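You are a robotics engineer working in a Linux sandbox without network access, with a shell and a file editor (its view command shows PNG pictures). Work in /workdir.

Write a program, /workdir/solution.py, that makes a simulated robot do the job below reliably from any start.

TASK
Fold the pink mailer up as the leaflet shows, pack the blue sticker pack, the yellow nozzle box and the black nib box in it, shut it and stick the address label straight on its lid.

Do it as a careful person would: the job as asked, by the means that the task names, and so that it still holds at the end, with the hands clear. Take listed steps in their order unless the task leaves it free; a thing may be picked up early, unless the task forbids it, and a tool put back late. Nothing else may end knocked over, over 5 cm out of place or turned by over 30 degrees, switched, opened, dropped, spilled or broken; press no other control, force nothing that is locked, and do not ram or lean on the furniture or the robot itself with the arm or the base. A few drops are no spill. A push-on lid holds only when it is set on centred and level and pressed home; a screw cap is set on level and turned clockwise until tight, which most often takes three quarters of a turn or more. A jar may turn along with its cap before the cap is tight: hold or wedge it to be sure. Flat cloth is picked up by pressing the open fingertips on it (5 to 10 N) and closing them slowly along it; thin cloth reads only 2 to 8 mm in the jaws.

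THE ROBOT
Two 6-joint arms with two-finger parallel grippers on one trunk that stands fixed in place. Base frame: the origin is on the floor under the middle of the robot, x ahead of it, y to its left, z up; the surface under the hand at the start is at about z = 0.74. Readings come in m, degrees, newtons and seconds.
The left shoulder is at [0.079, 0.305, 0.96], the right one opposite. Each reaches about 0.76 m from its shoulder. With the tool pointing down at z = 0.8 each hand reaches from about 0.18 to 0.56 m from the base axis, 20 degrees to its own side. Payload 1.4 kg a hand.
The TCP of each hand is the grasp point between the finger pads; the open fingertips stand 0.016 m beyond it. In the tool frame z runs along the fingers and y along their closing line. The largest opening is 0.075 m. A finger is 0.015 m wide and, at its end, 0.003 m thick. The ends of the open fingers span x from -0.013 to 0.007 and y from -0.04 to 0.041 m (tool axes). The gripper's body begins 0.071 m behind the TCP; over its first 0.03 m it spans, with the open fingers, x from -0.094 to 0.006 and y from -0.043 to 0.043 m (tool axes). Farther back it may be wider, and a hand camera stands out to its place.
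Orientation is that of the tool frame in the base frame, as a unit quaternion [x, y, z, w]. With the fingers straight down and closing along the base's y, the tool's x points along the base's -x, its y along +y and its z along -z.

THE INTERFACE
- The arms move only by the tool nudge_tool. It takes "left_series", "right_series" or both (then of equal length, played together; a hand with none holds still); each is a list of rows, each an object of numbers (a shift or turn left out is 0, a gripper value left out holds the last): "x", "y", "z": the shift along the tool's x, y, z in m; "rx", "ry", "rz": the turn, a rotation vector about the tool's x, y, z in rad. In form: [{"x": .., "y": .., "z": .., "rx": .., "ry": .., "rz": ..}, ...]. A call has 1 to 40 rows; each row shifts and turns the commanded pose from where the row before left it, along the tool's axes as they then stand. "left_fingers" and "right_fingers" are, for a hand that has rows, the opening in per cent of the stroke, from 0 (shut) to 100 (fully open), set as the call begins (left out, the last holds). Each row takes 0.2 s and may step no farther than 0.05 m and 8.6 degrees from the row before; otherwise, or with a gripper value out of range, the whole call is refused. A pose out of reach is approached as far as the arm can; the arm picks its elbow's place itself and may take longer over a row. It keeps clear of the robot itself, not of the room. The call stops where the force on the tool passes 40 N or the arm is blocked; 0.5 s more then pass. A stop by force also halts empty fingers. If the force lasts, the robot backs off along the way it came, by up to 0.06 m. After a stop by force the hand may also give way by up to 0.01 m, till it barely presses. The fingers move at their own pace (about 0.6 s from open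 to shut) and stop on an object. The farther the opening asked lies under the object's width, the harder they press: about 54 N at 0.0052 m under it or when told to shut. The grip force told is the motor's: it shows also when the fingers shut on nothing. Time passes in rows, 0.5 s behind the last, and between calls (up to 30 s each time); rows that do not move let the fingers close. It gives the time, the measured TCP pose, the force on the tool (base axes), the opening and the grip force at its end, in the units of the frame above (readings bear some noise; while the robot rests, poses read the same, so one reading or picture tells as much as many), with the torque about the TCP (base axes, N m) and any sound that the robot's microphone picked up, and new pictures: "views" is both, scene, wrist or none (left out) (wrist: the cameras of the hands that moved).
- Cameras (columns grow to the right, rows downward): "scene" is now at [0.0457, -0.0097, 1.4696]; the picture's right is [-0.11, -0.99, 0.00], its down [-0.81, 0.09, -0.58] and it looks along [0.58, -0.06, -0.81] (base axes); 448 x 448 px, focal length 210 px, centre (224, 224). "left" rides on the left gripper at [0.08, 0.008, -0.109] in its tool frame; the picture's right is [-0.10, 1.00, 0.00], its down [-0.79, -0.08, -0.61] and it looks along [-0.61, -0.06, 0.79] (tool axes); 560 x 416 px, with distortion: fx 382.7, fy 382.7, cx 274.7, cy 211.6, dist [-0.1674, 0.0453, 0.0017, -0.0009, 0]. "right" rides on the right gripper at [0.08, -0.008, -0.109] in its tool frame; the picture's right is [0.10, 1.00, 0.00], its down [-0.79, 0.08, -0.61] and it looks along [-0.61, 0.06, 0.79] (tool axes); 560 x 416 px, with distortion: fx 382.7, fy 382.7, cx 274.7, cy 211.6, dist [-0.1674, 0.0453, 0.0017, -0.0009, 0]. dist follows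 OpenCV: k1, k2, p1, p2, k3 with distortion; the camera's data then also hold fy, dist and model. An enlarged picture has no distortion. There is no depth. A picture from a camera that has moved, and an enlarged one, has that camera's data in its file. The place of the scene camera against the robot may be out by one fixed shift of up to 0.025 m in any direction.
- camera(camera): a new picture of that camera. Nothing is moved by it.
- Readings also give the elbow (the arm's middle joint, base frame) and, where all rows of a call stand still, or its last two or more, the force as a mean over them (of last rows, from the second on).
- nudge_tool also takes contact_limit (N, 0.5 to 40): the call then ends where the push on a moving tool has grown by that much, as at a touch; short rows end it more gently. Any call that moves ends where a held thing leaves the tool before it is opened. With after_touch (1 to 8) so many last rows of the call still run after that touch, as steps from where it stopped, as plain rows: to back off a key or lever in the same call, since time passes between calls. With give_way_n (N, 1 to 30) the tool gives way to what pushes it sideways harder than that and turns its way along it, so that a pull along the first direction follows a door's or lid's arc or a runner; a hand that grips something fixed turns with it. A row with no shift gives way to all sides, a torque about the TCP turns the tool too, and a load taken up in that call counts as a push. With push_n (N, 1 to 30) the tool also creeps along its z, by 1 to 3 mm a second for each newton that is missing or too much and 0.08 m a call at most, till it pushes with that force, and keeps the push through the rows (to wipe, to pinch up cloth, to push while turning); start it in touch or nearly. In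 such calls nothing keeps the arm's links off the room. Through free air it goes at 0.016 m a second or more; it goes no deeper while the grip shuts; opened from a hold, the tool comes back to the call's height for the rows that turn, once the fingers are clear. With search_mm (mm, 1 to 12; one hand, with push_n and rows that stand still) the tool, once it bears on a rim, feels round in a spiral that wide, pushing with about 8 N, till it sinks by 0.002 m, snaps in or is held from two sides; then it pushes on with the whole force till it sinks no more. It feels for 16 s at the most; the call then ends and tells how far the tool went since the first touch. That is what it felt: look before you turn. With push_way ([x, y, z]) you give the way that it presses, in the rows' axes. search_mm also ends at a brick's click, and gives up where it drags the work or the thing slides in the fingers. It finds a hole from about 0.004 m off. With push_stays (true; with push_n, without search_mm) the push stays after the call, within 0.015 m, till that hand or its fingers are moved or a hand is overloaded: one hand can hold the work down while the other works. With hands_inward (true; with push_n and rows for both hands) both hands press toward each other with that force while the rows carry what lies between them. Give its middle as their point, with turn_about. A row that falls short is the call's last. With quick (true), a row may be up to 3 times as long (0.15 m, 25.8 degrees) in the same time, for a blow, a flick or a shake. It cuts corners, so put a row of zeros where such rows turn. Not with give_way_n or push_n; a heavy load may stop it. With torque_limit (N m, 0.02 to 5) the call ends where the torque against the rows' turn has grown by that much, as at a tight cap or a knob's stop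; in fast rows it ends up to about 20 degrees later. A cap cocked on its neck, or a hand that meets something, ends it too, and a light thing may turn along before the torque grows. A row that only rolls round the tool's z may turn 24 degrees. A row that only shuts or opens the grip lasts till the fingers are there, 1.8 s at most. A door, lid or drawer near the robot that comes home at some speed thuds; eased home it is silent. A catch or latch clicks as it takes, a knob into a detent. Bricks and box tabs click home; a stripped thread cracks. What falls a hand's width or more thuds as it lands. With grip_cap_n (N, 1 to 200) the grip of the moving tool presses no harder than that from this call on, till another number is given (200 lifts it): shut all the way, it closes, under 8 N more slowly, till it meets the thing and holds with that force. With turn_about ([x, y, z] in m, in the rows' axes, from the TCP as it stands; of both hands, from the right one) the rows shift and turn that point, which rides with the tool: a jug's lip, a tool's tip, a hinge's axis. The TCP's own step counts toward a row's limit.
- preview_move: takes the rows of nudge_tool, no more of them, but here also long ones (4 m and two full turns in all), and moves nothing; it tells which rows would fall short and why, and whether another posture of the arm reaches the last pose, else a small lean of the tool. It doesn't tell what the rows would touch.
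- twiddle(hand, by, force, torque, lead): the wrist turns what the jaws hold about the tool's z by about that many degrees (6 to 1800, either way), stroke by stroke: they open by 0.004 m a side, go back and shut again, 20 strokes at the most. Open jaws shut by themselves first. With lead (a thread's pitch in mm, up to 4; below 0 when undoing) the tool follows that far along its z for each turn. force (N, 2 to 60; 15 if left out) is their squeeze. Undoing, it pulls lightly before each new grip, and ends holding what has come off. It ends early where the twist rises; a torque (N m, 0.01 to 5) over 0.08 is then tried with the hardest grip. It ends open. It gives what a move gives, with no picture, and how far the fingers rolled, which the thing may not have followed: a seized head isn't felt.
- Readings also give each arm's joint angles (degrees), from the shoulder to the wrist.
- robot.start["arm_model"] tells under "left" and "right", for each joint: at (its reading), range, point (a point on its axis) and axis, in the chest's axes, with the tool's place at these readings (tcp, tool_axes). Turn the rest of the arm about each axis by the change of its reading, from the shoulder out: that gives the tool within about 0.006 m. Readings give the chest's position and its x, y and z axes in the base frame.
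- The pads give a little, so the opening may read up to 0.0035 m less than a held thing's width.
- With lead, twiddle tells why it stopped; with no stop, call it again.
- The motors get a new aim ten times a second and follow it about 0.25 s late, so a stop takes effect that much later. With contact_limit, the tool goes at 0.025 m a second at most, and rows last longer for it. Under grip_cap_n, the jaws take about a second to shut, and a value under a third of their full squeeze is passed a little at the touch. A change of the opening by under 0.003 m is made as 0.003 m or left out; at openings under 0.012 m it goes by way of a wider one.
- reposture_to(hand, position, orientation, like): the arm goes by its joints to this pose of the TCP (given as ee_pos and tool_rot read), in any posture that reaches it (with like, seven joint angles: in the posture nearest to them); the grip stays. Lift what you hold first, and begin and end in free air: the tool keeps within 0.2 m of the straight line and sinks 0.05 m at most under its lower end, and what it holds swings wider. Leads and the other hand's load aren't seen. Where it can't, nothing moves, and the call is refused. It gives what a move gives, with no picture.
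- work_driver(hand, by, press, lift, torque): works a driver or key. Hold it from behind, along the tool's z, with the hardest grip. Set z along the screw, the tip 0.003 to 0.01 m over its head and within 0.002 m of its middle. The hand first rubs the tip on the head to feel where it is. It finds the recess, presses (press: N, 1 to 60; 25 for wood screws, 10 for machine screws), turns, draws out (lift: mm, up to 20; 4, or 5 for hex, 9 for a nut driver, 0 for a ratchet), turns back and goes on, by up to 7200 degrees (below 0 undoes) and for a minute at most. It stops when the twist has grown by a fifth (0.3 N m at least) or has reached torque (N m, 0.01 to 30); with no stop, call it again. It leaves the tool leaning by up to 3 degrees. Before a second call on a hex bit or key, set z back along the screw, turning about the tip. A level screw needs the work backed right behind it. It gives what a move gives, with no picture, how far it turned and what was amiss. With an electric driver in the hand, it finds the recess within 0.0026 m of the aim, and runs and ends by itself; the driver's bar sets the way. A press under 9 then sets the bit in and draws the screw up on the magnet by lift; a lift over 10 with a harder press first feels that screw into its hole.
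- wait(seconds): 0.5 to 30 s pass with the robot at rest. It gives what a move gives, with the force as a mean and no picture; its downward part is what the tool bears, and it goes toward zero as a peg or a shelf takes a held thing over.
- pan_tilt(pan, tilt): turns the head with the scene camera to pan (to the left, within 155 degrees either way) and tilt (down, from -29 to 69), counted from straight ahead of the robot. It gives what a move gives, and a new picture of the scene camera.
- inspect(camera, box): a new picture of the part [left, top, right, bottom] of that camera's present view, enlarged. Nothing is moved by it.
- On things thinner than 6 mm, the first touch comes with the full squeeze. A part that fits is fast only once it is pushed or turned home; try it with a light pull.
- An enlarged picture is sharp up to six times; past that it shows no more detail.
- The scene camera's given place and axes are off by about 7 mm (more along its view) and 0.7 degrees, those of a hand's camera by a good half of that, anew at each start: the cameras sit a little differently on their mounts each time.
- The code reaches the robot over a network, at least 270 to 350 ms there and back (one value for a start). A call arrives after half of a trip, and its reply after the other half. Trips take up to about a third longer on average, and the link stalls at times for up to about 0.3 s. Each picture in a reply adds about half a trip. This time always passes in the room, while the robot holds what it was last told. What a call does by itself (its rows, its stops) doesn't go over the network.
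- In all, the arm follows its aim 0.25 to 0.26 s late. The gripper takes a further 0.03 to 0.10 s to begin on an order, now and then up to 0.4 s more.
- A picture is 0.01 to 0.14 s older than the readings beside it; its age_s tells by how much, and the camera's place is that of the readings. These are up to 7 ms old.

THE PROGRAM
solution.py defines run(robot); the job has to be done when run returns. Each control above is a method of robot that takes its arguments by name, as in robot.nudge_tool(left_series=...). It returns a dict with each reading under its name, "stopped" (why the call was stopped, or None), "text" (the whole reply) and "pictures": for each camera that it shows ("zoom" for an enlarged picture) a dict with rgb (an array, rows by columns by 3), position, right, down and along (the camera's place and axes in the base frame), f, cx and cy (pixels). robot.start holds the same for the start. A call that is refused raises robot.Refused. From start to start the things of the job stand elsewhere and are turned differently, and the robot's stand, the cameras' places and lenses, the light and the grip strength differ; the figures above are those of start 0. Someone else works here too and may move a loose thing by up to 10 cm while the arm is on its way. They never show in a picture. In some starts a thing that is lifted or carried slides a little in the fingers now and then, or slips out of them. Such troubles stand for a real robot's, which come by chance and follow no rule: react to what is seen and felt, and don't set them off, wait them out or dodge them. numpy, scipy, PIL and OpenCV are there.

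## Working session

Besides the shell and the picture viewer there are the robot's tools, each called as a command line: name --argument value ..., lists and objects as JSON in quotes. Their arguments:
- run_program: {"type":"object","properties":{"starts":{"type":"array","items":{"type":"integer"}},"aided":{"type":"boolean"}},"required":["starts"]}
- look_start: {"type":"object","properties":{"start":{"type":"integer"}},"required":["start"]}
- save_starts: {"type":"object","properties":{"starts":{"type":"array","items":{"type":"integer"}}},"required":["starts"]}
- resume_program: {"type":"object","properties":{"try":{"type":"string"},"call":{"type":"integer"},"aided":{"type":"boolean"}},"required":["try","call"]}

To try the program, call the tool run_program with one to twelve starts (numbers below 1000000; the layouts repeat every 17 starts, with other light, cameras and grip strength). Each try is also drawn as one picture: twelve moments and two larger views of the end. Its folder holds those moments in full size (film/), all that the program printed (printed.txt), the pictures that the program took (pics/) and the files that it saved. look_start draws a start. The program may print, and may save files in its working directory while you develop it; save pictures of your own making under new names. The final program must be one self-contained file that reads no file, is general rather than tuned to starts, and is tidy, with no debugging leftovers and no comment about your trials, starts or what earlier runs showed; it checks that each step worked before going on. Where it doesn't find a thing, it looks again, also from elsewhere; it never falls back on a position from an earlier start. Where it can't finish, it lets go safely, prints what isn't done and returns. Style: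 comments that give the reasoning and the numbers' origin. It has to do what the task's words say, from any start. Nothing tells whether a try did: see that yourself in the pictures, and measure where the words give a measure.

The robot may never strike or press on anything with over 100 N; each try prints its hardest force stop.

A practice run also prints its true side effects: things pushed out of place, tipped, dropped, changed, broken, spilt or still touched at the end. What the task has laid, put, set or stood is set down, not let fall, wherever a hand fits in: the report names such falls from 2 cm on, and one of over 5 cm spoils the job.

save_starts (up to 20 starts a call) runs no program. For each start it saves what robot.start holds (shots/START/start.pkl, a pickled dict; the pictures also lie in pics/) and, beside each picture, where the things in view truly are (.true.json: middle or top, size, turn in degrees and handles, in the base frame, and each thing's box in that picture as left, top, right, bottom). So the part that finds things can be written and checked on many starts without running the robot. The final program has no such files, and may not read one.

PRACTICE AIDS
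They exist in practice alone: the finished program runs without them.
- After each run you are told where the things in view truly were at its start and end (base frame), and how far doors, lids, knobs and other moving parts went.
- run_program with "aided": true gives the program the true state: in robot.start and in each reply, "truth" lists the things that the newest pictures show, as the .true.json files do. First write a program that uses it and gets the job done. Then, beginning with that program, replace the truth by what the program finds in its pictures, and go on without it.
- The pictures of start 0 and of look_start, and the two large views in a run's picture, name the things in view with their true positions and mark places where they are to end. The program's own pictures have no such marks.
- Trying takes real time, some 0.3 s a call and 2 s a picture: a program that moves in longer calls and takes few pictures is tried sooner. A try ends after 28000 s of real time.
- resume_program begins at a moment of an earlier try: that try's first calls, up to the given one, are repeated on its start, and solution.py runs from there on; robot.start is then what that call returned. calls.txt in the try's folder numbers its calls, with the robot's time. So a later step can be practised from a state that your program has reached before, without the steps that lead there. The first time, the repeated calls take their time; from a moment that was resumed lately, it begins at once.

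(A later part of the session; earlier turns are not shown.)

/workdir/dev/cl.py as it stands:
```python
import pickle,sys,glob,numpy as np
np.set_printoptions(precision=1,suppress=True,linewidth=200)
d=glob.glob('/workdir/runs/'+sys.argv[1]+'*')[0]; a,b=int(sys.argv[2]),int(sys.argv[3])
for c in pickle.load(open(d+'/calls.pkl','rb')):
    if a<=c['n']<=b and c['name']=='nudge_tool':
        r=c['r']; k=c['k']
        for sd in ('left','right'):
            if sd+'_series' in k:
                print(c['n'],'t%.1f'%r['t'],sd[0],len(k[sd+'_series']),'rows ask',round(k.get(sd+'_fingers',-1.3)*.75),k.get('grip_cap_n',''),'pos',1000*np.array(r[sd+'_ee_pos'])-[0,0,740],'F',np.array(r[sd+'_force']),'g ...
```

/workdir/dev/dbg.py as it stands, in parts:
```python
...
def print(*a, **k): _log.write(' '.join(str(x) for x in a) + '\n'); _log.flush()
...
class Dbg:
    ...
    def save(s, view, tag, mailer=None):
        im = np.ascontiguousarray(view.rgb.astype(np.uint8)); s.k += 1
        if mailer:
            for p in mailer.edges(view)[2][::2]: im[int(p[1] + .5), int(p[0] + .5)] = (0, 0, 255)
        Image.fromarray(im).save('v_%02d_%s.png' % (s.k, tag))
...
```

View /workdir/runs/078_start261/film.png

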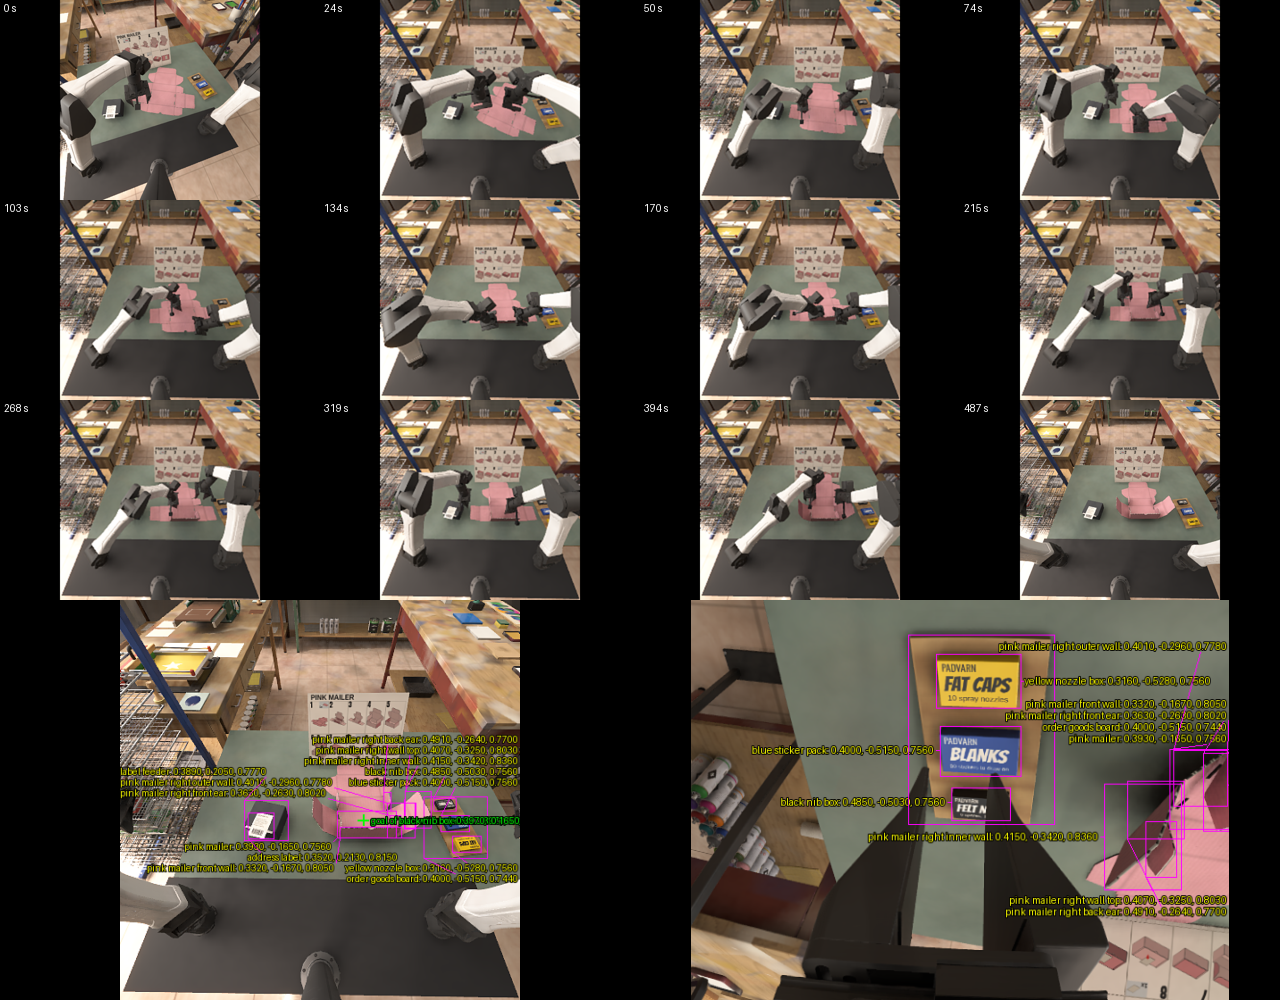

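View /workdir/runs/078_start263/film.png

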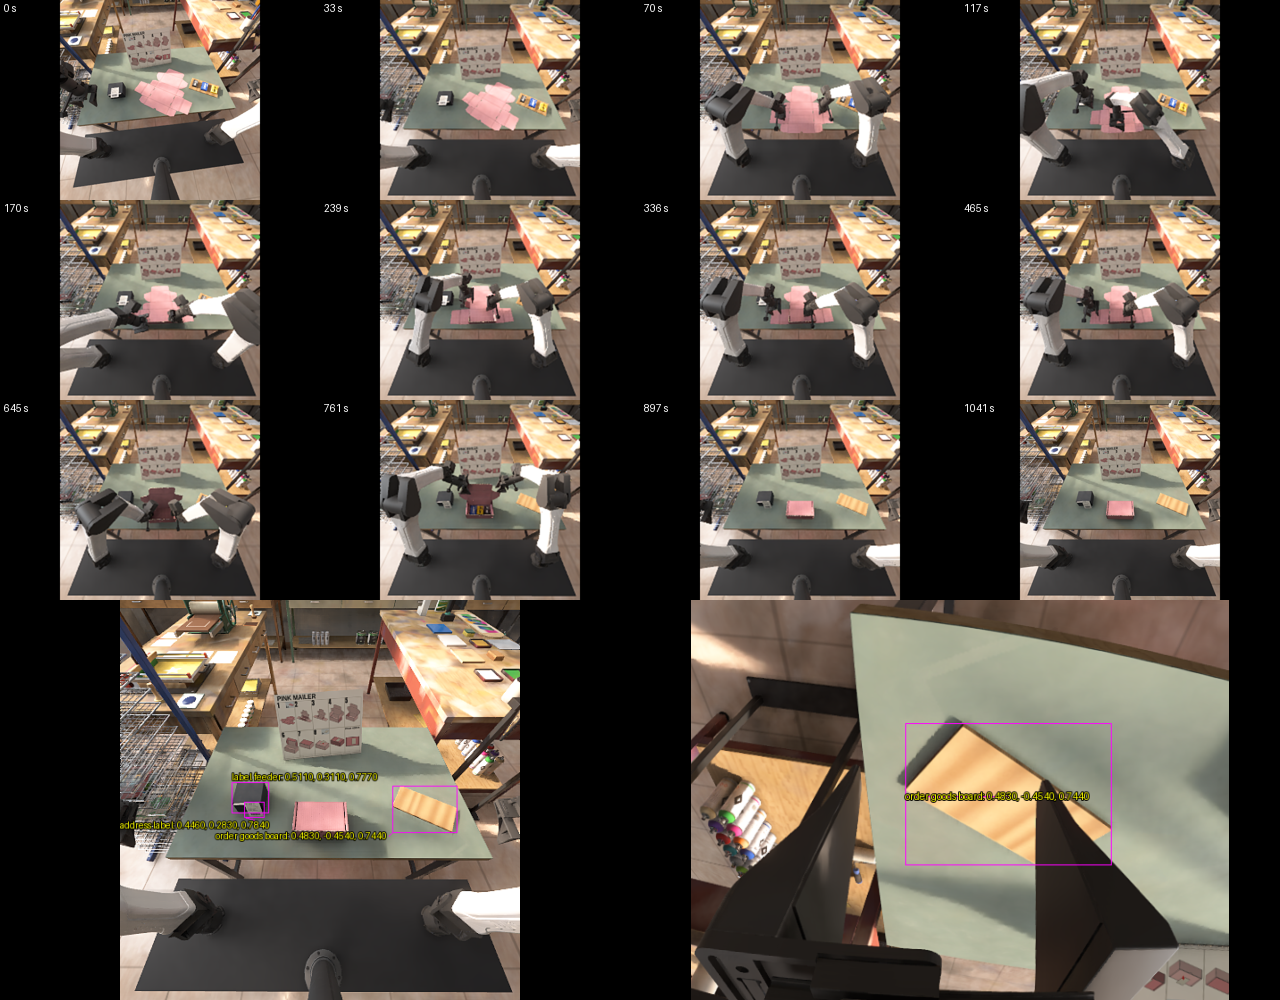

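```bash
cd /workdir && python3 dev/cl.py 078_start261 66 82 2>&1 | cut -c1-220; echo; python3 dev/cl.py 078_start261 138 192 2>&1 | cut -c1-200; sed -n '/== raise the left/,$p' runs/078_start261/log.txt | cut -c1-200 | head -60; head -13 runs/078_start261/log.txt | cut -c1-250
```

```text
66 t173.4 r 14 rows ask 0 15 pos [ 325.4 -248.9   59. ] F [-0.4  1.2  1.6] gap 7.7 G 13.7 q [ -2.  13. 137.  28.  55. -93.] 
67 t175.2 r 3 rows ask 52  pos [ 323.  -249.    58.6] F [-0.8  0.   0.3] gap 51.5 G 0.1 q [ -2.  13. 137.  28.  55. -93.] 
68 t176.7 r 3 rows ask -1  pos [ 319.7 -248.5  116.5] F [ 1.2 -0.1 -2.5] gap 51.5 G 0.1 q [ -2.   4. 131.  44.  55. -93.] 
69 t178.7 l 4 rows ask 64  pos [ 309.3 -113.9   72.6] F [ 0.6 -0.1 -0.1] gap 63.8 G 0.1 q [ 55.  36. 102.   9.  73. -26.] 
70 t183.2 l 18 rows ask -1  pos [249.6 532.4 246.8] F [-2.2 -2.5 -1.1] gap 63.8 G 0.0 q [-45.  -3. 106.  60.  90. -43.] 
70 t183.2 r 18 rows ask -1  pos [ 250.4 -529.6  245.7] F [-1.3  2.4 -1.1] gap 51.5 G 0.0 q [-46.  -2. 105.  62.  88. -44.] 
72 t191.3 l 26 rows ask 64  pos [475.5 -46.9 124.5] F [-1.8  1.7  1.6] gap 63.8 G 0.0 q [36. 72. 17. 77. 86. 39.] 
72 t191.3 r 26 rows ask 0  pos [ 250.4 -530.   245.6] F [0.5 0.  0.6] gap 0.0 G 44.3 q [-46.  -2. 105.  62.  87. -44.] 
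73 t194.4 l 11 rows ask 64  pos [471.7 -45.7  56.3] F [-0.2  0.3 -0.3] gap 63.8 G 0.1 q [36. 71. 35. 63. 86. 39.] 
73 t194.4 r 11 rows ask 0  pos [ 432.4 -212.9   36.7] F [-0.9 -0.5  1.3] gap 0.0 G 44.1 q [  1.  37. 109.  21.  62.   1.] 
74 t195.8 r 3 rows ask -1  pos [ 431.  -214.1   23.9] F [ 0.6 -1.3  6.3] gap 0.0 G 44.0 q [  2.  39. 110.  18.  63.   1.] 
75 t197.2 r 3 rows ask -1  pos [ 430.2 -215.    21.7] F [ 2.  -0.7 16.6] gap 0.0 G 44.8 q [  1.  39. 110.  18.  63.   1.] 
76 t198.7 l 3 rows ask 64  pos [471.6 -41.2  27.4] F [ 5.1 -3.2 -0.9] gap 63.8 G 0.0 q [36. 71. 41. 56. 86. 39.] 
77 t200.6 l 4 rows ask -1  pos [475.9 -45.4  25.5] F [ 7.5 -4.4  6.1] gap 63.8 G 0.1 q [36. 75. 34. 60. 86. 39.] 
78 t204.6 l 16 rows ask -1  pos [476.6 -61.2  30.6] F [ 6.7 -4.5 -2.6] gap 64.0 G 0.5 q [36. 78. 27. 62. 85. 40.] stopped in row 15 (left hand): the force on the tool passed 
79 t206.3 r 4 rows ask -1  pos [ 430.3 -214.    21.4] F [ 1.1 -3.  17.7] gap 0.0 G 44.9 q [  2.  39. 110.  18.  63.   1.] 
80 t207.9 l 4 rows ask -1  pos [476.6 -32.1  36.2] F [ 9.2 -5.9 -1.9] gap 63.8 G 0.1 q [34. 68. 46. 53. 84. 38.] 
81 t209.4 l 3 rows ask 64  pos [479.1 -48.7  38.7] F [-1.4  1.8  0. ] gap 63.8 G 0.0 q [36. 70. 40. 55. 86. 39.] 
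82 t211.4 l 6 rows ask -1  pos [474.5 -43.9  26.1] F [-3.7  1.5 10.6] gap 63.8 G 0.2 q [36. 68. 48. 50. 86. 39.] 

138 t354.1 r 16 rows ask -1  pos [ 397.  -388.8   40.2] F [-0.2 -6.8 -0.9] gap 64.9 G 3.3 q [-18.  38. 101.  40.  80. -17.] 
139 t356.1 r 6 rows ask -1  pos [ 396.3 -361.4   76.5] F [ 2.6 -6.   3.8] gap 64.7 G 2.4 q [-14.  32. 102.  45.  80. -14.] 
140 t358.0 r 5 rows ask -1  pos [ 395.8 -393.2   87.2] F [-2.7  1.  -0.1] gap 64.2 G 0.0 q [-18.  32.  98.  48.  80. -18.] 
141 t359.4 r 3 rows ask -1  pos [ 396.6 -441.   112.9] F [-4.2  2.7  0.2] gap 64.2 G 0.1 q [-24.  34.  89.  57.  80. -24.] 
142 t364.9 r 4 rows ask 0  pos [ 396.3 -440.3  112.4] F [-0.4  0.5  0.3] gap 0.0 G 27.4 q [-24.  34.  89.  57.  80. -24.] 
143 t366.7 r 5 rows ask -1  pos [ 397.7 -430.4   26.4] F [-1.4 -0.3  0.7] gap 0.0 G 27.4 q [-23.  42.  97.  40.  80. -23.] 
144 t370.2 r 13 rows ask -1  pos [ 394.2 -347.8  117.3] F [ 2.1 -3.1  0.7] gap 0.0 G 27.8 q [-18.  32.  95.  58.  65. -20.] 
145 t373.1 r 10 rows ask -1  pos [ 390.7 -241.3  121. ] F [ 1.5 -1.8  2.1] gap 0.0 G 27.0 q [ -3.  26. 104.  48.  62.  -3.] 
146 t376.2 r 11 rows ask -1  pos [ 395.  -382.   174.8] F [ 1.1  0.1 -2.5] gap 0.0 G 27.1 q [-23.  32.  81.  74.  64. -25.] 
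147 t378.0 l 4 rows ask -1  pos [ 371.7 -171.8   33.9] F [ 2.5 -4.   2.4] gap 0.0 G 0.0 q [53. 57. 71. 24. 91. 58.] 
148 t382.9 l 20 rows ask -1  pos [248.3 535.4 251. ] F [-1.  -2.6 -2.7] gap 0.0 G 0.0 q [-46.  -3. 105.  61.  90. -44.] 
148 t382.9 r 20 rows ask -1  pos [ 249.7 -529.2  247.1] F [ 1.9 -1.1  0.6] gap 0.0 G 27.1 q [-46.  -2. 104.  62.  87. -45.] 
150 t389.4 l 18 rows ask 36  pos [448.8 -88.9 123.9] F [-4.4  4.5  0.3] gap 36.1 G 0.1 q [44. 70. 22. 73. 99. 46.] 
150 t389.4 r 18 rows ask 36  pos [ 488.1 -268.2  103.1] F [ 0.7 -0.5  1.5] gap 36.1 G 0.1 q [ 3. 41. 80. 50. 87.  3.] 
151 t391.0 r 4 rows ask -1  pos [ 492.8 -268.2   59.6] F [-5.4 -0.1  0.5] gap 36.1 G 0.2 q [ 3. 45. 82. 43. 87.  3.] 
152 t392.4 r 4 rows ask 0 200 pos [ 493.3 -268.5   60.4] F [-0.2  0.8  1.9] gap 2.0 G 58.4 q [ 3. 45. 82. 43. 87.  3.] stopped in row 1 (left hand): the force on the tool passed i
153 t394.2 r 5 rows ask -1  pos [ 455.7 -268.5   77.9] F [1.4 0.5 8.4] gap 2.0 G 58.8 q [  4.  17. 134. -14.  89.   3.] 
154 t396.1 l 4 rows ask -1  pos [432.2 -73.2  72. ] F [ 1.5 -2.1 -2.9] gap 36.1 G 0.0 q [44. 74. 24. 74. 99. 47.] stopped in row 3 (left hand): the force on the tool passed i
155 t398.0 l 4 rows ask 0 200 pos [432.5 -73.4  74.3] F [ 5.3 -5.5  0.1] gap 0.0 G 43.4 q [44. 72. 27. 72. 99. 47.] 
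156 t399.0 l 1 rows ask -1  pos [435.1 -75.4  79.3] F [-5.3  4.8 -0.1] gap 0.0 G 43.8 q [44. 72. 26. 73. 99. 47.] 
156 t399.0 r 1 rows ask -1  pos [ 456.1 -268.8   78.4] F [-0.2 -0.8  4.3] gap 2.0 G 57.6 q [  4.  17. 134. -14.  89.   3.] 
157 t401.0 l 4 rows ask 25  pos [433.1 -74.3  76.9] F [ 4.8 -5.5  0.4] gap 25.1 G 0.1 q [44. 72. 27. 72. 99. 47.] 
157 t401.0 r 4 rows ask 27  pos [ 456.1 -268.9   77.9] F [ 0.2 -0.8  1.8] gap 27.1 G 0.0 q [  4.  17. 134. -14.  89.   3.] 
158 t402.9 l 5 rows ask -1  pos [420.1 -66.2 159.2] F [ 6.2 -7.   1.2] gap 25.1 G 0.1 q [45. 61. 30. 78. 99. 47.] 
158 t402.9 r 5 rows ask -1  pos [ 436.6 -270.6  159.6] F [-1.7 -0.2 -2.3] gap 27.1 G 0.0 q [  4.   1. 130.   6.  89.   3.] 
159 t403.9 l 1 rows ask -1  pos [421.4 -66.9 158.2] F [ 7.3 -7.7  1.9] gap 25.1 G 0.1 q [45. 61. 30. 78. 99. 47.] 
161 t406.0 r 1 rows ask -1  pos [ 436.7 -270.5  159.8] F [ 0.3  0.8 -1. ] gap 27.1 G 0.0 q [  4.   1. 130.   6.  89.   3.] 
163 t411.2 l 16 rows ask -1  pos [246.5 536.1 248.1] F [-0.7  0.3 -0.4] gap 25.1 G 0.0 q [-46.  -3. 106.  60.  90. -44.] 
163 t411.2 r 16 rows ask -1  pos [ 250.9 -530.5  246.4] F [-1.1  2.1 -0.3] gap 27.1 G 0.0 q [-46.  -2. 105.  62.  87. -45.] 
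165 t417.2 l 18 rows ask 36  pos [448.3 -90.1 122.8] F [-3.5  4.9  1.3] gap 36.1 G 0.0 q [45. 71. 19. 74. 99. 47.] 
165 t417.2 r 18 rows ask 36  pos [ 490.2 -269.6  102.8] F [ 1.  -0.1  1.4] gap 36.1 G 0.0 q [ 3. 41. 80. 50. 88.  3.] 
166 t419.9 r 4 rows ask -1  pos [ 495.  -270.    58.2] F [-1.9  0.1 -0.3] gap 36.1 G 0.1 q [ 3. 46. 82. 43. 88.  3.] stopped in row 4 (left hand): the force on the tool passed i
167 t421.8 r 4 rows ask 0 200 pos [ 495.2 -269.3   58.2] F [0.3 0.6 1.2] gap 2.2 G 58.5 q [ 3. 46. 82. 43. 88.  3.] 
168 t423.6 r 5 rows ask -1  pos [ 460.1 -268.8   77.8] F [ 2.8 -0.5  2.6] gap 2.2 G 58.0 q [  4.  18. 134. -14.  89.   4.] 
169 t425.2 l 6 rows ask -1  pos [439.  -79.1  92.2] F [-5.1  5.3 -0.9] gap 36.1 G 0.1 q [44. 72. 24. 73. 99. 47.] stopped in row 4 (left hand): the force on the tool passed i
170 t426.3 l 4 rows ask 0 200 pos [434.7 -76.5  84.3] F [ 5.3 -5.  -1.6] gap 31.7 G 0.1 q [45. 73. 24. 74. 99. 47.] stopped in row 1 (left hand): the force on the tool passed i
171 t428.1 r 4 rows ask 36  pos [ 460.3 -269.2   78. ] F [-0.1  0.5 -0.2] gap 36.1 G 0.0 q [  4.  18. 134. -14.  89.   4.] 
172 t429.8 r 4 rows ask -1  pos [ 410.4 -270.   125.8] F [-4.4  0.3 -1. ] gap 36.1 G 0.1 q [  4.   6. 128.  16.  89.   4.] 
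173 t432.0 l 6 rows ask -1  pos [421.9 -85.8  71.8] F [ 5.2 -7.  -3.3] gap 31.7 G 0.0 q [ 53.  47.  82.  23. 120.  49.] 
174 t433.9 r 5 rows ask -1  pos [ 444.  -269.3   73. ] F [-1.2 -0.6  2.4] gap 36.1 G 0.1 q [  3.  29. 106.  29.  88.   3.] 
175 t435.7 r 4 rows ask 0 200 pos [ 444.  -269.7   72.3] F [-2.4  0.1  0.5] gap 0.0 G 44.0 q [  3.  30. 106.  29.  88.   3.] 
176 t436.8 l 1 rows ask -1  pos [423.3 -87.5  80.2] F [ 3.3 -4.4 -0.4] gap 31.7 G 0.1 q [ 53.  45.  84.  21. 120.  49.] 
176 t436.8 r 1 rows ask -1  pos [ 442.8 -269.6   71.8] F [ 2.4  0.3 -0.4] gap 0.0 G 43.9 q [  3.  30. 106.  29.  88.   3.] 
177 t438.7 l 4 rows ask 57  pos [424.4 -87.5  80.8] F [-1.2  1.2 -0.5] gap 56.5 G 0.0 q [ 53.  45.  84.  21. 120.  49.] 
177 t438.7 r 4 rows ask 25  pos [ 443.8 -269.7   72.1] F [-3.4  0.9 -0.8] gap 25.1 G 0.1 q [  3.  30. 106.  29.  88.   3.] 
178 t440.6 l 5 rows ask -1  pos [405.3 -87.3 162.1] F [ 3.  -5.1  0. ] gap 56.5 G 0.0 q [ 54.  37.  78.  35. 121.  51.] 
178 t440.6 r 5 rows ask -1  pos [ 438.4 -268.3  159.1] F [-0.6  0.6 -2.5] gap 25.1 G 0.0 q [ 4. 21. 97. 47. 88.  3.] 
179 t441.6 l 1 rows ask -1  pos [405.3 -87.3 161.9] F [ 1.6 -2.9 -0.1] gap 56.5 G 0.2 q [ 54.  37.  78.  35. 121.  51.] 
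181 t443.7 r 1 rows ask -1  pos [ 438.6 -268.3  159.1] F [ 0.5 -1.  -0.6] gap 25.1 G 0.0 q [ 4. 21. 97. 47. 88.  3.] 
183 t448.8 l 16 rows ask -1  pos [247.6 534.3 246.4] F [-1.8 -1.5 -2.6] gap 56.5 G 0.1 q [-46.  -3. 106.  60.  90. -43.] 
183 t448.8 r 16 rows ask -1  pos [ 250.2 -530.   244.5] F [ 0.6 -1.1  1.3] gap 25.1 G 0.0 q [-46.  -2. 105.  61.  87. -44.] 
185 t455.3 l 18 rows ask 36  pos [449.2 -86.2 117.5] F [ 3.5 -3.5 -1.6] gap 35.6 G 0.1 q [44. 69. 25. 71. 99. 48.] 
185 t455.3 r 18 rows ask 36  pos [ 495.  -269.   102.3] F [-0.8 -1.9  0.9] gap 36.1 G 0.0 q [ 3. 42. 79. 50. 88.  2.] 
186 t456.9 r 4 rows ask -1  pos [ 500.7 -269.1   58.9] F [-1.8 -0.6  1.6] gap 36.1 G 0.2 q [ 3. 46. 81. 43. 88.  2.] 
187 t458.8 r 4 rows ask 0 200 pos [ 500.6 -268.1   57.8] F [ 0.  -0.7  0.7] gap 2.0 G 58.9 q [ 3. 46. 81. 43. 88.  2.] 
188 t460.7 r 5 rows ask -1  pos [ 462.4 -269.7   78.4] F [-1.6 -0.5 12.8] gap 2.0 G 58.1 q [  3.  18. 133. -13.  88.   2.] 
189 t462.5 l 4 rows ask -1  pos [453.  -81.6  74.7] F [ 6.  -5.  -0.6] gap 35.6 G 0.0 q [44. 74. 25. 69. 99. 47.] stopped in row 4 (left hand): the force on the tool passed i
190 t463.7 l 4 rows ask 0 200 pos [450.  -83.1  64.7] F [-10.4  10.1  -6. ] gap 17.8 G 0.2 q [44. 75. 24. 69. 98. 48.] stopped in row 1 (left hand): the force on the tool passed i
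191 t465.6 r 4 rows ask 36  pos [ 463.  -268.1   79.5] F [1.1 0.8 2.3] gap 36.1 G 0.0 q [  3.  18. 133. -13.  87.   2.] 
192 t467.3 r 4 rows ask -1  pos [ 415.6 -271.4  125.8] F [-4.  -0.9 -0.8] gap 36.1 G 0.2 q [  4.   8. 126.  16.  89.   2.] 
== raise the left side: call 132 t=336
[133]hop 
[135]hold l(-15,-10,2.2)F(-3,-2,18)g0 
[137]touch r(254,1,0.1)F(-1,-2,10)g64 
[138]22 r(244,0,19.7)F(7,-0,-1)g65 l(-15,-10,2.3)F(-1,-2,17)g0 
[139]top r(217,1,56.0)F(6,2,4)g65 l(-15,-10,2.3)F(-2,-1,17)g0 
[143]before r(252,0,10.4)F(0,-1,1)g0 
[144]60 r(166,-1,101.6)F(3,2,1)g0 l(-15,-10,2.3)F(-1,-1,16)g0 
[145]110 r(62,-1,103.4)F(2,1,2)g0 l(-15,-10,2.3)F(-1,-1,17)g0 
[146]rest r(199,-1,160.1)F(-0,1,-2)g0 
[149]look 
    seen [ 378. -173.] y1.3 moved [-0. -0.] share 0.76 outerR:43 innerR:21
== raise the right side: call 149 t=383
  !! 152 stopped in row 1 (left hand): the force on the tool passed its limit at 40 N 
[152]earheld r(100,102,42.5)F(-1,-0,2)g2 
[153]swung r(99,76,56.6)F(-0,1,8)g2 
  !! 154 stopped in row 3 (left hand): the force on the tool passed its limit at 40 N 
[155]earheld l(-114,50,54.3)F(6,5,0)g0 
[164]look 
    seen [ 379. -174.] y1.5 moved [1. 1.] share 0.44 back:0
  !! 166 stopped in row 4 (left hand): the force on the tool passed its limit at 40 N 
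[167]earheld r(100,102,40.2)F(-1,0,1)g2 
[168]swung r(99,79,56.4)F(1,3,3)g2 
  !! 169 stopped in row 4 (left hand): the force on the tool passed its limit at 40 N 
  !! 170 stopped in row 1 (left hand): the force on the tool passed its limit at 40 N 
[170]earheld l(-111,52,64.0)F(5,5,-2)g32 
[173]swung l(-101,50,48.8)F(7,5,-3)g32 
[175]earheld r(100,53,53.7)F(-0,-2,0)g0 
[184]look 
    seen [ 383. -176.] y2.3 moved [1. 4.] share 0.41 back:1
[187]earheld r(99,103,39.7)F(1,-0,1)g2 
[188]swung r(99,76,57.0)F(0,-2,13)g2 
  !! 189 stopped in row 4 (left hand): the force on the tool passed its limit at 40 N 
  !! 190 stopped in row 1 (left hand): the force on the tool passed its limit at 40 N 
[190]earheld l(-104,65,43.3)F(-11,-10,-6)g18 
[193]swung l(-102,53,54.2)F(7,4,-2)g18 
[195]earheld r(101,53,54.2)F(-1,0,1)g0 
[204]look 
    seen [ 382. -170.] y1.5 moved [-6. -0.] share 0.42 back:-1
FAILED the back wall's ears cannot be taken
cal [2.1 1.2 1.1 1.6 1.4 0.7 0.4 0.3 2.1 3.1 0.3 1.8] 
  [-0.4  0.8 -0.7  4.6 -0.2 -2.3] [ 2.2 -3.  -2.7] [-2.3 -0.5  5.5] 
  [ 0.5  0.5 -0.7  3.5  2.8 -0.9] [-1.   3.1 -1.4] [ 5.2 -1.9  0.3]
    [14] addr [339. 210.] -13 s0.81 
    [16] blue [ 390. -517.] 98 s0.98 
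    [18] yell [ 306. -530.] 99 s0.95 
    [20] blac [ 474. -505.] 99 s0.93 
== find the things: call 20 t=28
station (array([ 180., -748.]), array([948., 496.])) [ 366. -172.    0.] 4
longer -2.2 0.2
[28]look 
    seen [ 365. -170.] y2.2 moved [-2. -1.] share 0.89
== lay the blank out: call 28 t=59
```

```bash
cd /workdir && sed -n '/== fold the right back ear/,/== lock the side/p' runs/078_start263/log.txt | cut -c1-200 | head -90; head -16 runs/078_start263/log.txt | cut -c1-250; ls runs/078_start263 runs/078_start263/film | tr '\n' ' '
```

```text
== fold the right back ear: call 121 t=305
[122]hop 
[124]hold r(14,-7,3.6)F(2,-1,23)g0 
[126]touch l(-259,-5,6.8)F(7,-9,35)g62 
[127]22 l(-227,4,26.1)F(-0,0,-2)g64 r(14,-7,3.6)F(3,-0,23)g0 
[130]touch l(-262,-3,6.4)F(6,-8,31)g62 
[131]22 l(-226,3,25.3)F(0,5,-2)g64 r(14,-7,3.6)F(2,-1,23)g0 
[134]touch l(-259,-4,6.5)F(6,-8,32)g62 
[135]22 l(-227,2,24.3)F(-0,-1,-2)g64 r(13,-7,3.6)F(3,-1,23)g0 
[139]look 
    seen [375. -14.] y1.7 moved [-0.  0.] share 0.81 outerL:0 innerL:0
[140]hop 
[142]hold r(14,-8,3.8)F(2,-1,20)g0 
[144]touch l(-259,-5,6.8)F(7,-9,32)g62 
[145]22 l(-227,4,25.3)F(0,3,-1)g64 r(13,-8,3.8)F(2,-1,21)g0 
[148]touch l(-263,-5,6.6)F(5,-10,34)g62 
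[149]22 l(-226,4,25.4)F(1,4,-2)g64 r(13,-8,3.8)F(3,-0,22)g0 
[152]touch l(-258,-6,6.8)F(5,-10,32)g62 
[153]22 l(-226,4,25.5)F(0,2,-2)g64 r(13,-8,3.8)F(3,-1,22)g0 
[157]look 
    seen [375. -14.] y1.7 moved [-0.  0.] share 0.77 outerL:0 innerL:0
[158]hop 
[160]hold r(13,-7,3.6)F(3,-1,24)g0 
[162]touch l(-259,-6,7.4)F(5,-11,34)g62 
[163]22 l(-226,4,25.3)F(-1,-0,-1)g64 r(13,-7,3.6)F(3,-2,23)g0 
  !! 166 stopped in row 6 (left hand): the force on the tool passed its limit at 40 N 
[166]touch l(-231,-6,12.4)F(0,-0,2)g64 
[168]22 l(-225,6,25.8)F(0,-1,-1)g64 r(11,-7,3.5)F(2,0,19)g0 
[171]touch l(-254,2,1.0)F(1,4,12)g63 
[172]22 l(-228,3,22.5)F(1,5,-3)g64 r(11,-7,3.5)F(2,0,21)g0 
[180]look 
    seen [375. -12.] y1.6 moved [-2.  1.] share 0.81 outerL:0 innerL:-0
[181]hop 
[183]hold r(13,-9,4.4)F(-1,0,16)g0 
[185]touch l(-255,1,-1.3)F(0,4,8)g63 
[186]22 l(-247,1,18.6)F(-8,0,-1)g64 r(13,-9,4.4)F(-0,-0,15)g0 
[187]top l(-222,1,56.9)F(-6,0,3)g64 r(13,-9,4.4)F(0,0,14)g0 
[191]before l(-252,0,7.9)F(-1,-1,2)g0 
[192]60 l(-167,0,99.3)F(-2,0,-2)g0 r(14,-9,4.5)F(1,-0,16)g0 
[193]110 l(-63,0,102.5)F(-2,-2,2)g0 r(14,-9,4.5)F(1,-0,15)g0 
[194]rest l(-200,-1,157.7)F(-0,-0,-1)g0 
[197]look 
    seen [376. -14.] y1.6 moved [1. 0.] share 0.77 outerL:35 innerL:24
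== raise the left side: call 197 t=495
[198]hop 
[200]hold l(-16,-10,2.6)F(-0,2,18)g0 
[202]touch r(256,1,-0.2)F(-0,1,13)g64 
[203]22 r(243,1,19.9)F(5,5,-2)g65 l(-16,-10,2.4)F(-0,1,16)g0 
[204]top r(219,1,55.1)F(4,2,-0)g64 l(-16,-10,2.4)F(-0,-0,16)g0 
[208]before r(252,1,7.0)F(0,-1,1)g0 
[209]60 r(166,0,99.6)F(3,1,-1)g0 l(-16,-11,2.4)F(-0,-0,15)g0 
[210]110 r(62,-2,100.8)F(4,-5,3)g0 l(-16,-10,2.4)F(-0,0,15)g0 
[211]rest r(200,-1,158.4)F(-0,-2,-1)g0 
[214]look 
    seen [376. -14.] y1.5 moved [-0. -0.] share 0.56 outerR:43 innerR:113
== raise the right side: call 214 t=542
[217]earheld r(99,103,40.3)F(0,0,2)g2 
[218]swung r(97,76,54.8)F(-2,5,-0)g2 
[220]earheld l(-100,75,54.3)F(-0,-0,2)g2 
[223]swung l(-99,52,55.8)F(2,3,4)g2 
[225]earheld r(99,54,55.0)F(-1,-1,2)g2 
[228]swung r(97,30,43.8)F(-1,2,2)g2 
[229]held r(98,26,40.8)F(1,-1,11)g2 
[230]ready l(-229,23,68.9)F(0,0,4)g44 r(98,26,40.8)F(1,-2,10)g2 
[231]up l(-100,22,111.0)F(-2,-1,-3)g44 r(98,26,40.7)F(1,-0,12)g2 
[232]75 l(-72,18,79.8)F(-1,1,4)g44 r(98,26,40.7)F(1,-1,11)g2 
[233]120 l(-82,19,52.0)F(1,0,2)g44 r(98,26,40.7)F(1,-1,11)g2 
[234]14 l(-105,21,40.7)F(-1,-1,2)g32 r(98,26,40.7)F(1,-1,11)g2 
  !! 235 stopped in row 3 (left hand): the held thing left the tool; the commanded pose is now the measured one
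[237]0 l(-105,28,33.4)F(2,1,3)g25 r(100,27,40.1)F(1,-2,10)g2 
[238]squeezed l(-106,26,32.4)F(-7,-3,6)g9 r(100,27,40.2)F(-1,1,8)g2 
[240]twisted l(-104,26,31.2)F(-1,-1,3)g13 r(100,27,40.2)F(0,-0,9)g2 
  !! 241 stopped in row 8 (left hand): the held thing left the tool; the commanded pose is now the measured one
[243]palm l(-98,-40,74.7)F(3,-1,26)g13 r(100,27,40.0)F(-0,1,9)g2 
  !! 244 heard: click, click
[244]harder l(-98,-41,73.4)F(2,2,26)g13 r(100,27,40.0)F(-0,2,10)g2 
[245]letoff l(-102,-40,73.4)F(5,1,24)g12 r(100,26,40.0)F(1,0,9)g2 
[246]home l(-100,-39,75.8)F(2,2,24)g12 r(100,26,40.0)F(-1,1,9)g2 
[249]letgo l(-99,-36,78.2)F(-1,-3,18)g9 r(100,25,39.9)F(0,-1,-0)g40 
[252]ready r(228,23,66.9)F(1,-0,2)g44 l(-99,-36,78.2)F(-0,-1,16)g9 
[253]up r(101,22,108.2)F(2,-1,1)g44 l(-99,-36,78.2)F(-1,-3,16)g9 
[254]75 r(71,19,80.6)F(1,1,-1)g44 l(-99,-36,78.2)F(-1,-1,16)g9 
[255]120 r(80,20,54.9)F(-3,1,3)g44 l(-99,-36,78.2)F(-1,-3,17)g9 
[256]14 r(106,23,41.9)F(1,-0,0)g30 l(-99,-36,78.2)F(0,-2,17)g9 
[257]0 r(104,26,33.2)F(3,-2,4)g26 l(-99,-36,78.2)F(-1,-2,17)g9 
[258]squeezed r(104,30,35.1)F(9,-4,10)g9 l(-100,-36,78.1)F(-1,-2,18)g9 
[260]twisted r(104,27,31.2)F(2,-1,2)g13 l(-100,-36,78.2)F(-1,-3,18)g9 
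  !! 261 heard: click, click
[261]palm r(95,-41,76.3)F(-1,-4,26)g13 l(-100,-36,78.0)F(0,-1,17)g9 
[262]home r(98,-41,76.7)F(-6,-5,27)g12 l(-100,-36,78.0)F(1,-1,16)g9 
cal [0.4 1.1 2.3 1.9 0.9 1.  0.8 0.8 1.  2.1 0.8 0.7] 
  [ 1.1  0.3 -0.1 -3.3  0.9 -2.4] [-3.1 -2.4  1.5] [0.9 1.4 0.3] 
  [-0.9 -0.4  0.5 -0.5  1.1 -2. ] [1.7 2.3 1.5] [ 7.4 -0.3 -0.3]
    [14] addr [484. 298.] 2 s0.86 
    [16] blue [ 484. -462.] 150 s0.98 
    [18] yell [ 441. -536.] 149 s0.92 
    [20] blac [ 526. -390.] 150 s0.68 
== find the things: call 20 t=27
station (array([ 272., -664.]), array([1072.,  588.])) [366. -16.   0.] 4
longer -0.8 0.0
[28]look 
    seen [378.  -3.] y-6.0 moved [-12.  13.] share 0.87
longer -0.5 0.6
[36]look 
    seen [373. -12.] y-0.5 moved [-4.  7.] share 0.90
longer -0.9 0.5
runs/078_start263: calls.pkl calls.txt film film.png keep.pkl log.txt pics printed.txt solution.py v_01_look.png v_02_look.png v_03_look.png v_04_look.png v_05_look.png v_06_look.png v_07_look.png v_08_look.png v_09_look.png v_10_look.png v_11_look.png v_12_look.png v_13_look.png v_14_look.png v_15_look.png v_16_look.png v_17_look.png v_18_look.png v_19_look.png v_20_look.png v_21_look.png v_22_look.png  runs/078_start263/film: 00_0s.png 01_33s.png 02_70s.png 03_117s.png 04_170s.png 05_239s.png 06_336s.png 07_465s.png 08_645s.png 09_761s.png 10_897s.png 11_1041s.png 
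```

```bash
cd /workdir && python3 - <<'E'
from PIL import Image
ims=[Image.open(f'runs/078_start263/film/{n}.png') for n in ('05_239s','06_336s','07_465s','08_645s')]
print(ims[0].size)
W,H=ims[0].size
out=Image.new('RGB',(1400,1000))
for i,im in enumerate(ims):
    c=im.crop((int(W*0.08),int(H*0.33),int(W*0.58),int(H*0.69))).resize((700,500),Image.LANCZOS)
    out.paste(c,((i%2)*700,(i//2)*500))
out.save('/tmp/a.png')
E
grep -n "def choose_place" -A75 src/*.py | cut -d- -f3- | cut -c1-140; python3 dev/cl.py 078_start263 122 132 | cut -c1-200;  python3 dev/cl.py 078_start263 164 187 | cut -c1-200
```

```text
(640, 400)
src/c_eyes.py:416:def choose_place(view, box, edge, label, goods):
    """The frame in which the blank and the hands have most room to work."""
    def gaps(points, frame, middle, half):
        beyond = abs(frame.local(points) - middle)[:, :2] - half
        return np.linalg.norm(beyond.clip(0), axis=1) + beyond.max(1).clip(max=0)
    # The leaflet's stand is whatever lies behind the blank and is not table.
    scale, corner = 4, vec(560, -500)
    stand = (cv2.blur(view.plan(view.pink, 0, corner, (320, 1000), scale), (3, 3)) > GREEN).astype(np.uint8)
    for _, _, _, outline in PANELS.values():
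        cv2.fillConvexPoly(stand, np.rint((box.world(outline)[:, 1::-1] - corner[::-1]) / scale).astype(int), 0)
    room = scale * cv2.distanceTransform(1 - cv2.morphologyEx(stand, cv2.MORPH_OPEN, np.ones((9, 25))), cv2.DIST_L2, 3)
    outline = np.array([point for _, point, _, _ in EDGES][::4])
    tips = vec([-268, 0, 0], [268, 0, 0])
    hands = np.array([(s * u, v, 0) for s in NAME
                      for u, v in ((290, -10), (295, 40), (295, 90), (215, 130), (215, 180))])
    # The hand that lifts the front wall has to stay 212 mm out, clear of the robot's mounting plate.
    # It needs table to stand on in front of the wall, or else the wall must overhang the table.
    depths = [x for x in range(366, 500, 4) if x - 135 > edge + 18 or edge - 54 < x - 135 < edge - 16]

    def cost(frame):
        card = frame.world(outline)
        # The feeder stands 75 mm high and is in the hands' way. The board is low; it ends 65 by 43 mm from each thing.
        # With upright fingers a hand reaches its back ear up to 500 mm from the shoulder.
        lacks = [24 - gaps(frame.world(hands), label, 38 * V, 60).min(), 15 - gaps(card, label, 38 * V, 60).min(),
                 2 * (max(np.linalg.norm(frame.world((s * 130, 92, 0)) - (79, -s * 305, 0)) for s in NAME) - 498),
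                 10 - map_coordinates(room, ((card[:, :2] - corner) / scale).T, order=1, cval=99).min()]
        for points, wanted in ((card, 10), (frame.world(tips), 12)):
            lacks.append(wanted - min(gaps(points, thing, ZERO, (43, 65)).min() for thing in goods))
        awkward = 0.1 * frame.origin[0] + (frame.origin[1] / 50) ** 2 + (frame.yaw / 3) ** 2
        return awkward + ((vec(*lacks).clip(0) / 3) ** 2).sum()
    frames = (Frame(x, y, yaw) for x in depths[:12] for y in range(-190, 131, 6) for yaw in (-8, -4, 0, 4, 8))
    return min(frames, key=cost)
122 t316.2 l 24 rows ask 64  pos [357.1 215.   60.4] F [-0.5  0.5  1. ] gap 63.6 G 0.1 q [  9.  30. 110.  41.  81.  14.] 
122 t316.2 r 24 rows ask 0  pos [359.6 -24.7  27. ] F [-0.1  1.   3.1] gap 0.0 G 37.8 q [ 36.  34. 115.   8.  83.  39.] 
123 t317.7 r 3 rows ask -1  pos [356.9 -25.6  19.1] F [-3.  -5.2 16.2] gap 0.0 G 37.9 q [ 35.  36. 114.   8.  82.  39.] 
124 t319.2 r 3 rows ask -1  pos [356.1 -26.9  17.6] F [-0.5 -2.5 22.6] gap 0.0 G 37.3 q [ 35.  36. 115.   8.  82.  39.] 
125 t320.6 l 3 rows ask 64  pos [355.9 218.3  35.2] F [-1.2 -1.2  9.2] gap 63.3 G 0.2 q [  9.  34. 112.  36.  81.  14.] 
126 t322.7 l 6 rows ask -1  pos [354.1 220.4  28.6] F [-8.8 -7.  34.9] gap 62.5 G 0.1 q [  9.  35. 111.  36.  82.  14.] 
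127 t326.9 l 16 rows ask -1  pos [364.7 191.8  50.5] F [ 0.   0.3 -1.9] gap 63.6 G 0.0 q [ 11.  33. 110.  37.  77.  17.] 
128 t328.7 l 5 rows ask -1  pos [358.3 237.5  55.3] F [ 1.4 -0.6 -1. ] gap 63.6 G 0.0 q [  5.  31. 111.  40.  81.  10.] 
129 t330.2 l 3 rows ask 64  pos [356.9 221.7  35.8] F [-1.5  0.2 10.5] gap 63.3 G 0.2 q [  8.  34. 112.  36.  81.  13.] 
130 t332.4 l 6 rows ask -1  pos [355.8 223.7  27.5] F [-7.7 -6.3 31.1] gap 62.5 G 0.1 q [  9.  35. 112.  36.  84.  15.] 
131 t336.4 l 16 rows ask -1  pos [363.2 191.   49.8] F [ 5.4 -0.2 -1.6] gap 63.6 G 0.2 q [ 11.  33. 110.  37.  77.  17.] 
132 t338.4 l 5 rows ask -1  pos [357.5 236.1  56.2] F [ 3.6 -0.5 -2.2] gap 63.6 G 0.2 q [  6.  30. 111.  40.  81.  11.] 
164 t418.8 l 5 rows ask -1  pos [360.3 236.   57.1] F [ 2.3  0.1 -1.5] gap 63.6 G 0.0 q [  6.  31. 110.  40.  81.  10.] 
165 t420.4 l 3 rows ask 64  pos [357.  220.   36.1] F [-2.   1.2  6. ] gap 63.3 G 0.1 q [  8.  34. 112.  36.  81.  13.] 
166 t422.9 l 6 rows ask -1  pos [353.6 224.1  30.6] F [-0.4 -0.1  2.4] gap 63.6 G 0.1 q [  9.  35. 111.  37.  83.  14.] stopped in row 6 (left hand): the force on the tool passed i
167 t424.7 r 4 rows ask -1  pos [355.4 -24.3  17.3] F [-1.  -1.2 20.2] gap 0.0 G 38.1 q [ 36.  36. 116.   6.  82.  39.] 
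168 t428.9 l 16 rows ask -1  pos [366.2 191.   50.8] F [-1.4 -0.4 -1.2] gap 63.6 G 0.0 q [ 10.  33. 110.  37.  76.  17.] 
169 t430.9 l 5 rows ask -1  pos [361.9 236.8  55.9] F [-0.3  0.2 -2.1] gap 63.6 G 0.0 q [  5.  31. 111.  40.  80.  10.] 
170 t432.6 l 4 rows ask 64  pos [361.  214.9  28.8] F [ 0.1 -0.3  1.6] gap 63.6 G 0.1 q [  9.  35. 112.  34.  81.  14.] 
171 t434.3 l 4 rows ask -1  pos [360.6 216.8  23.8] F [ 4.1 -0.8 12.2] gap 63.3 G 0.2 q [  8.  36. 112.  33.  80.  14.] 
172 t438.5 l 16 rows ask -1  pos [363.4 193.3  47.4] F [ 5.4 -1.2 -2.6] gap 63.6 G 0.1 q [ 10.  33. 111.  36.  76.  16.] 
173 t440.4 l 5 rows ask -1  pos [358.6 239.3  52.7] F [ 2.9 -0.5 -1.6] gap 63.6 G 0.0 q [  5.  31. 112.  39.  80.  10.] 
174 t442.0 r 4 rows ask -1  pos [358.3 -22.1  20.6] F [-3.1 -1.3  4. ] gap 0.0 G 37.5 q [ 36.  36. 115.   7.  82.  39.] 
175 t443.3 l 2 rows ask -1  pos [355.8 239.9 135.1] F [ 0.7 -0.1 -1.6] gap 63.6 G 0.0 q [  5.  21. 105.  56.  80.  10.] 
177 t445.9 r 3 rows ask -1  pos [355.7 -26.1 130.9] F [ 0.4 -0.1 -2.6] gap 0.0 G 37.9 q [ 36.  22. 106.  32.  83.  39.] 
179 t450.7 l 14 rows ask -1  pos [227.7 515.1 243.9] F [-2.  -1.5 -0.8] gap 63.6 G 0.0 q [-46.  -2. 105.  68.  90. -42.] 
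179 t450.7 r 14 rows ask -1  pos [ 240.9 -519.9  242.3] F [ 1.9 -1.6  0.6] gap 0.0 G 38.0 q [-45.  -2. 105.  64.  89. -44.] 
181 t458.2 l 24 rows ask 64  pos [359.9 216.   58.7] F [-0.7 -0.2  1.9] gap 63.6 G 0.1 q [  9.  31. 110.  41.  82.  14.] 
181 t458.2 r 24 rows ask 0  pos [358.2 -20.8  27.9] F [0.4 0.2 3.4] gap 0.0 G 37.4 q [ 36.  34. 114.   9.  83.  40.] 
182 t459.7 r 3 rows ask -1  pos [355.9 -22.8  19.4] F [-3.1 -3.8 15.5] gap 0.0 G 38.1 q [ 36.  36. 115.   8.  82.  39.] 
183 t461.2 r 3 rows ask -1  pos [354.9 -24.3  18.3] F [ 0.4  1.5 15.5] gap 0.0 G 38.1 q [ 36.  36. 115.   8.  82.  39.] 
184 t462.7 l 3 rows ask 64  pos [358.9 219.5  31.9] F [-0.9 -0.3  1.1] gap 63.6 G 0.1 q [  9.  34. 112.  35.  82.  14.] 
185 t464.6 l 5 rows ask -1  pos [360.9 219.5  21.1] F [ 4.1 -0.3  8. ] gap 63.3 G 0.1 q [  8.  36. 111.  34.  81.  14.] 
186 t468.7 l 16 rows ask -1  pos [361.3 211.6  40.7] F [-0.2  8.4 -1.2] gap 64.4 G 3.6 q [ 10.  34. 110.  38.  82.  15.] 
187 t470.8 l 6 rows ask -1  pos [362.1 187.9  78.2] F [0.2 6.  2.7] gap 64.0 G 2.6 q [ 14.  30. 106.  45.  83.  19.] 
```

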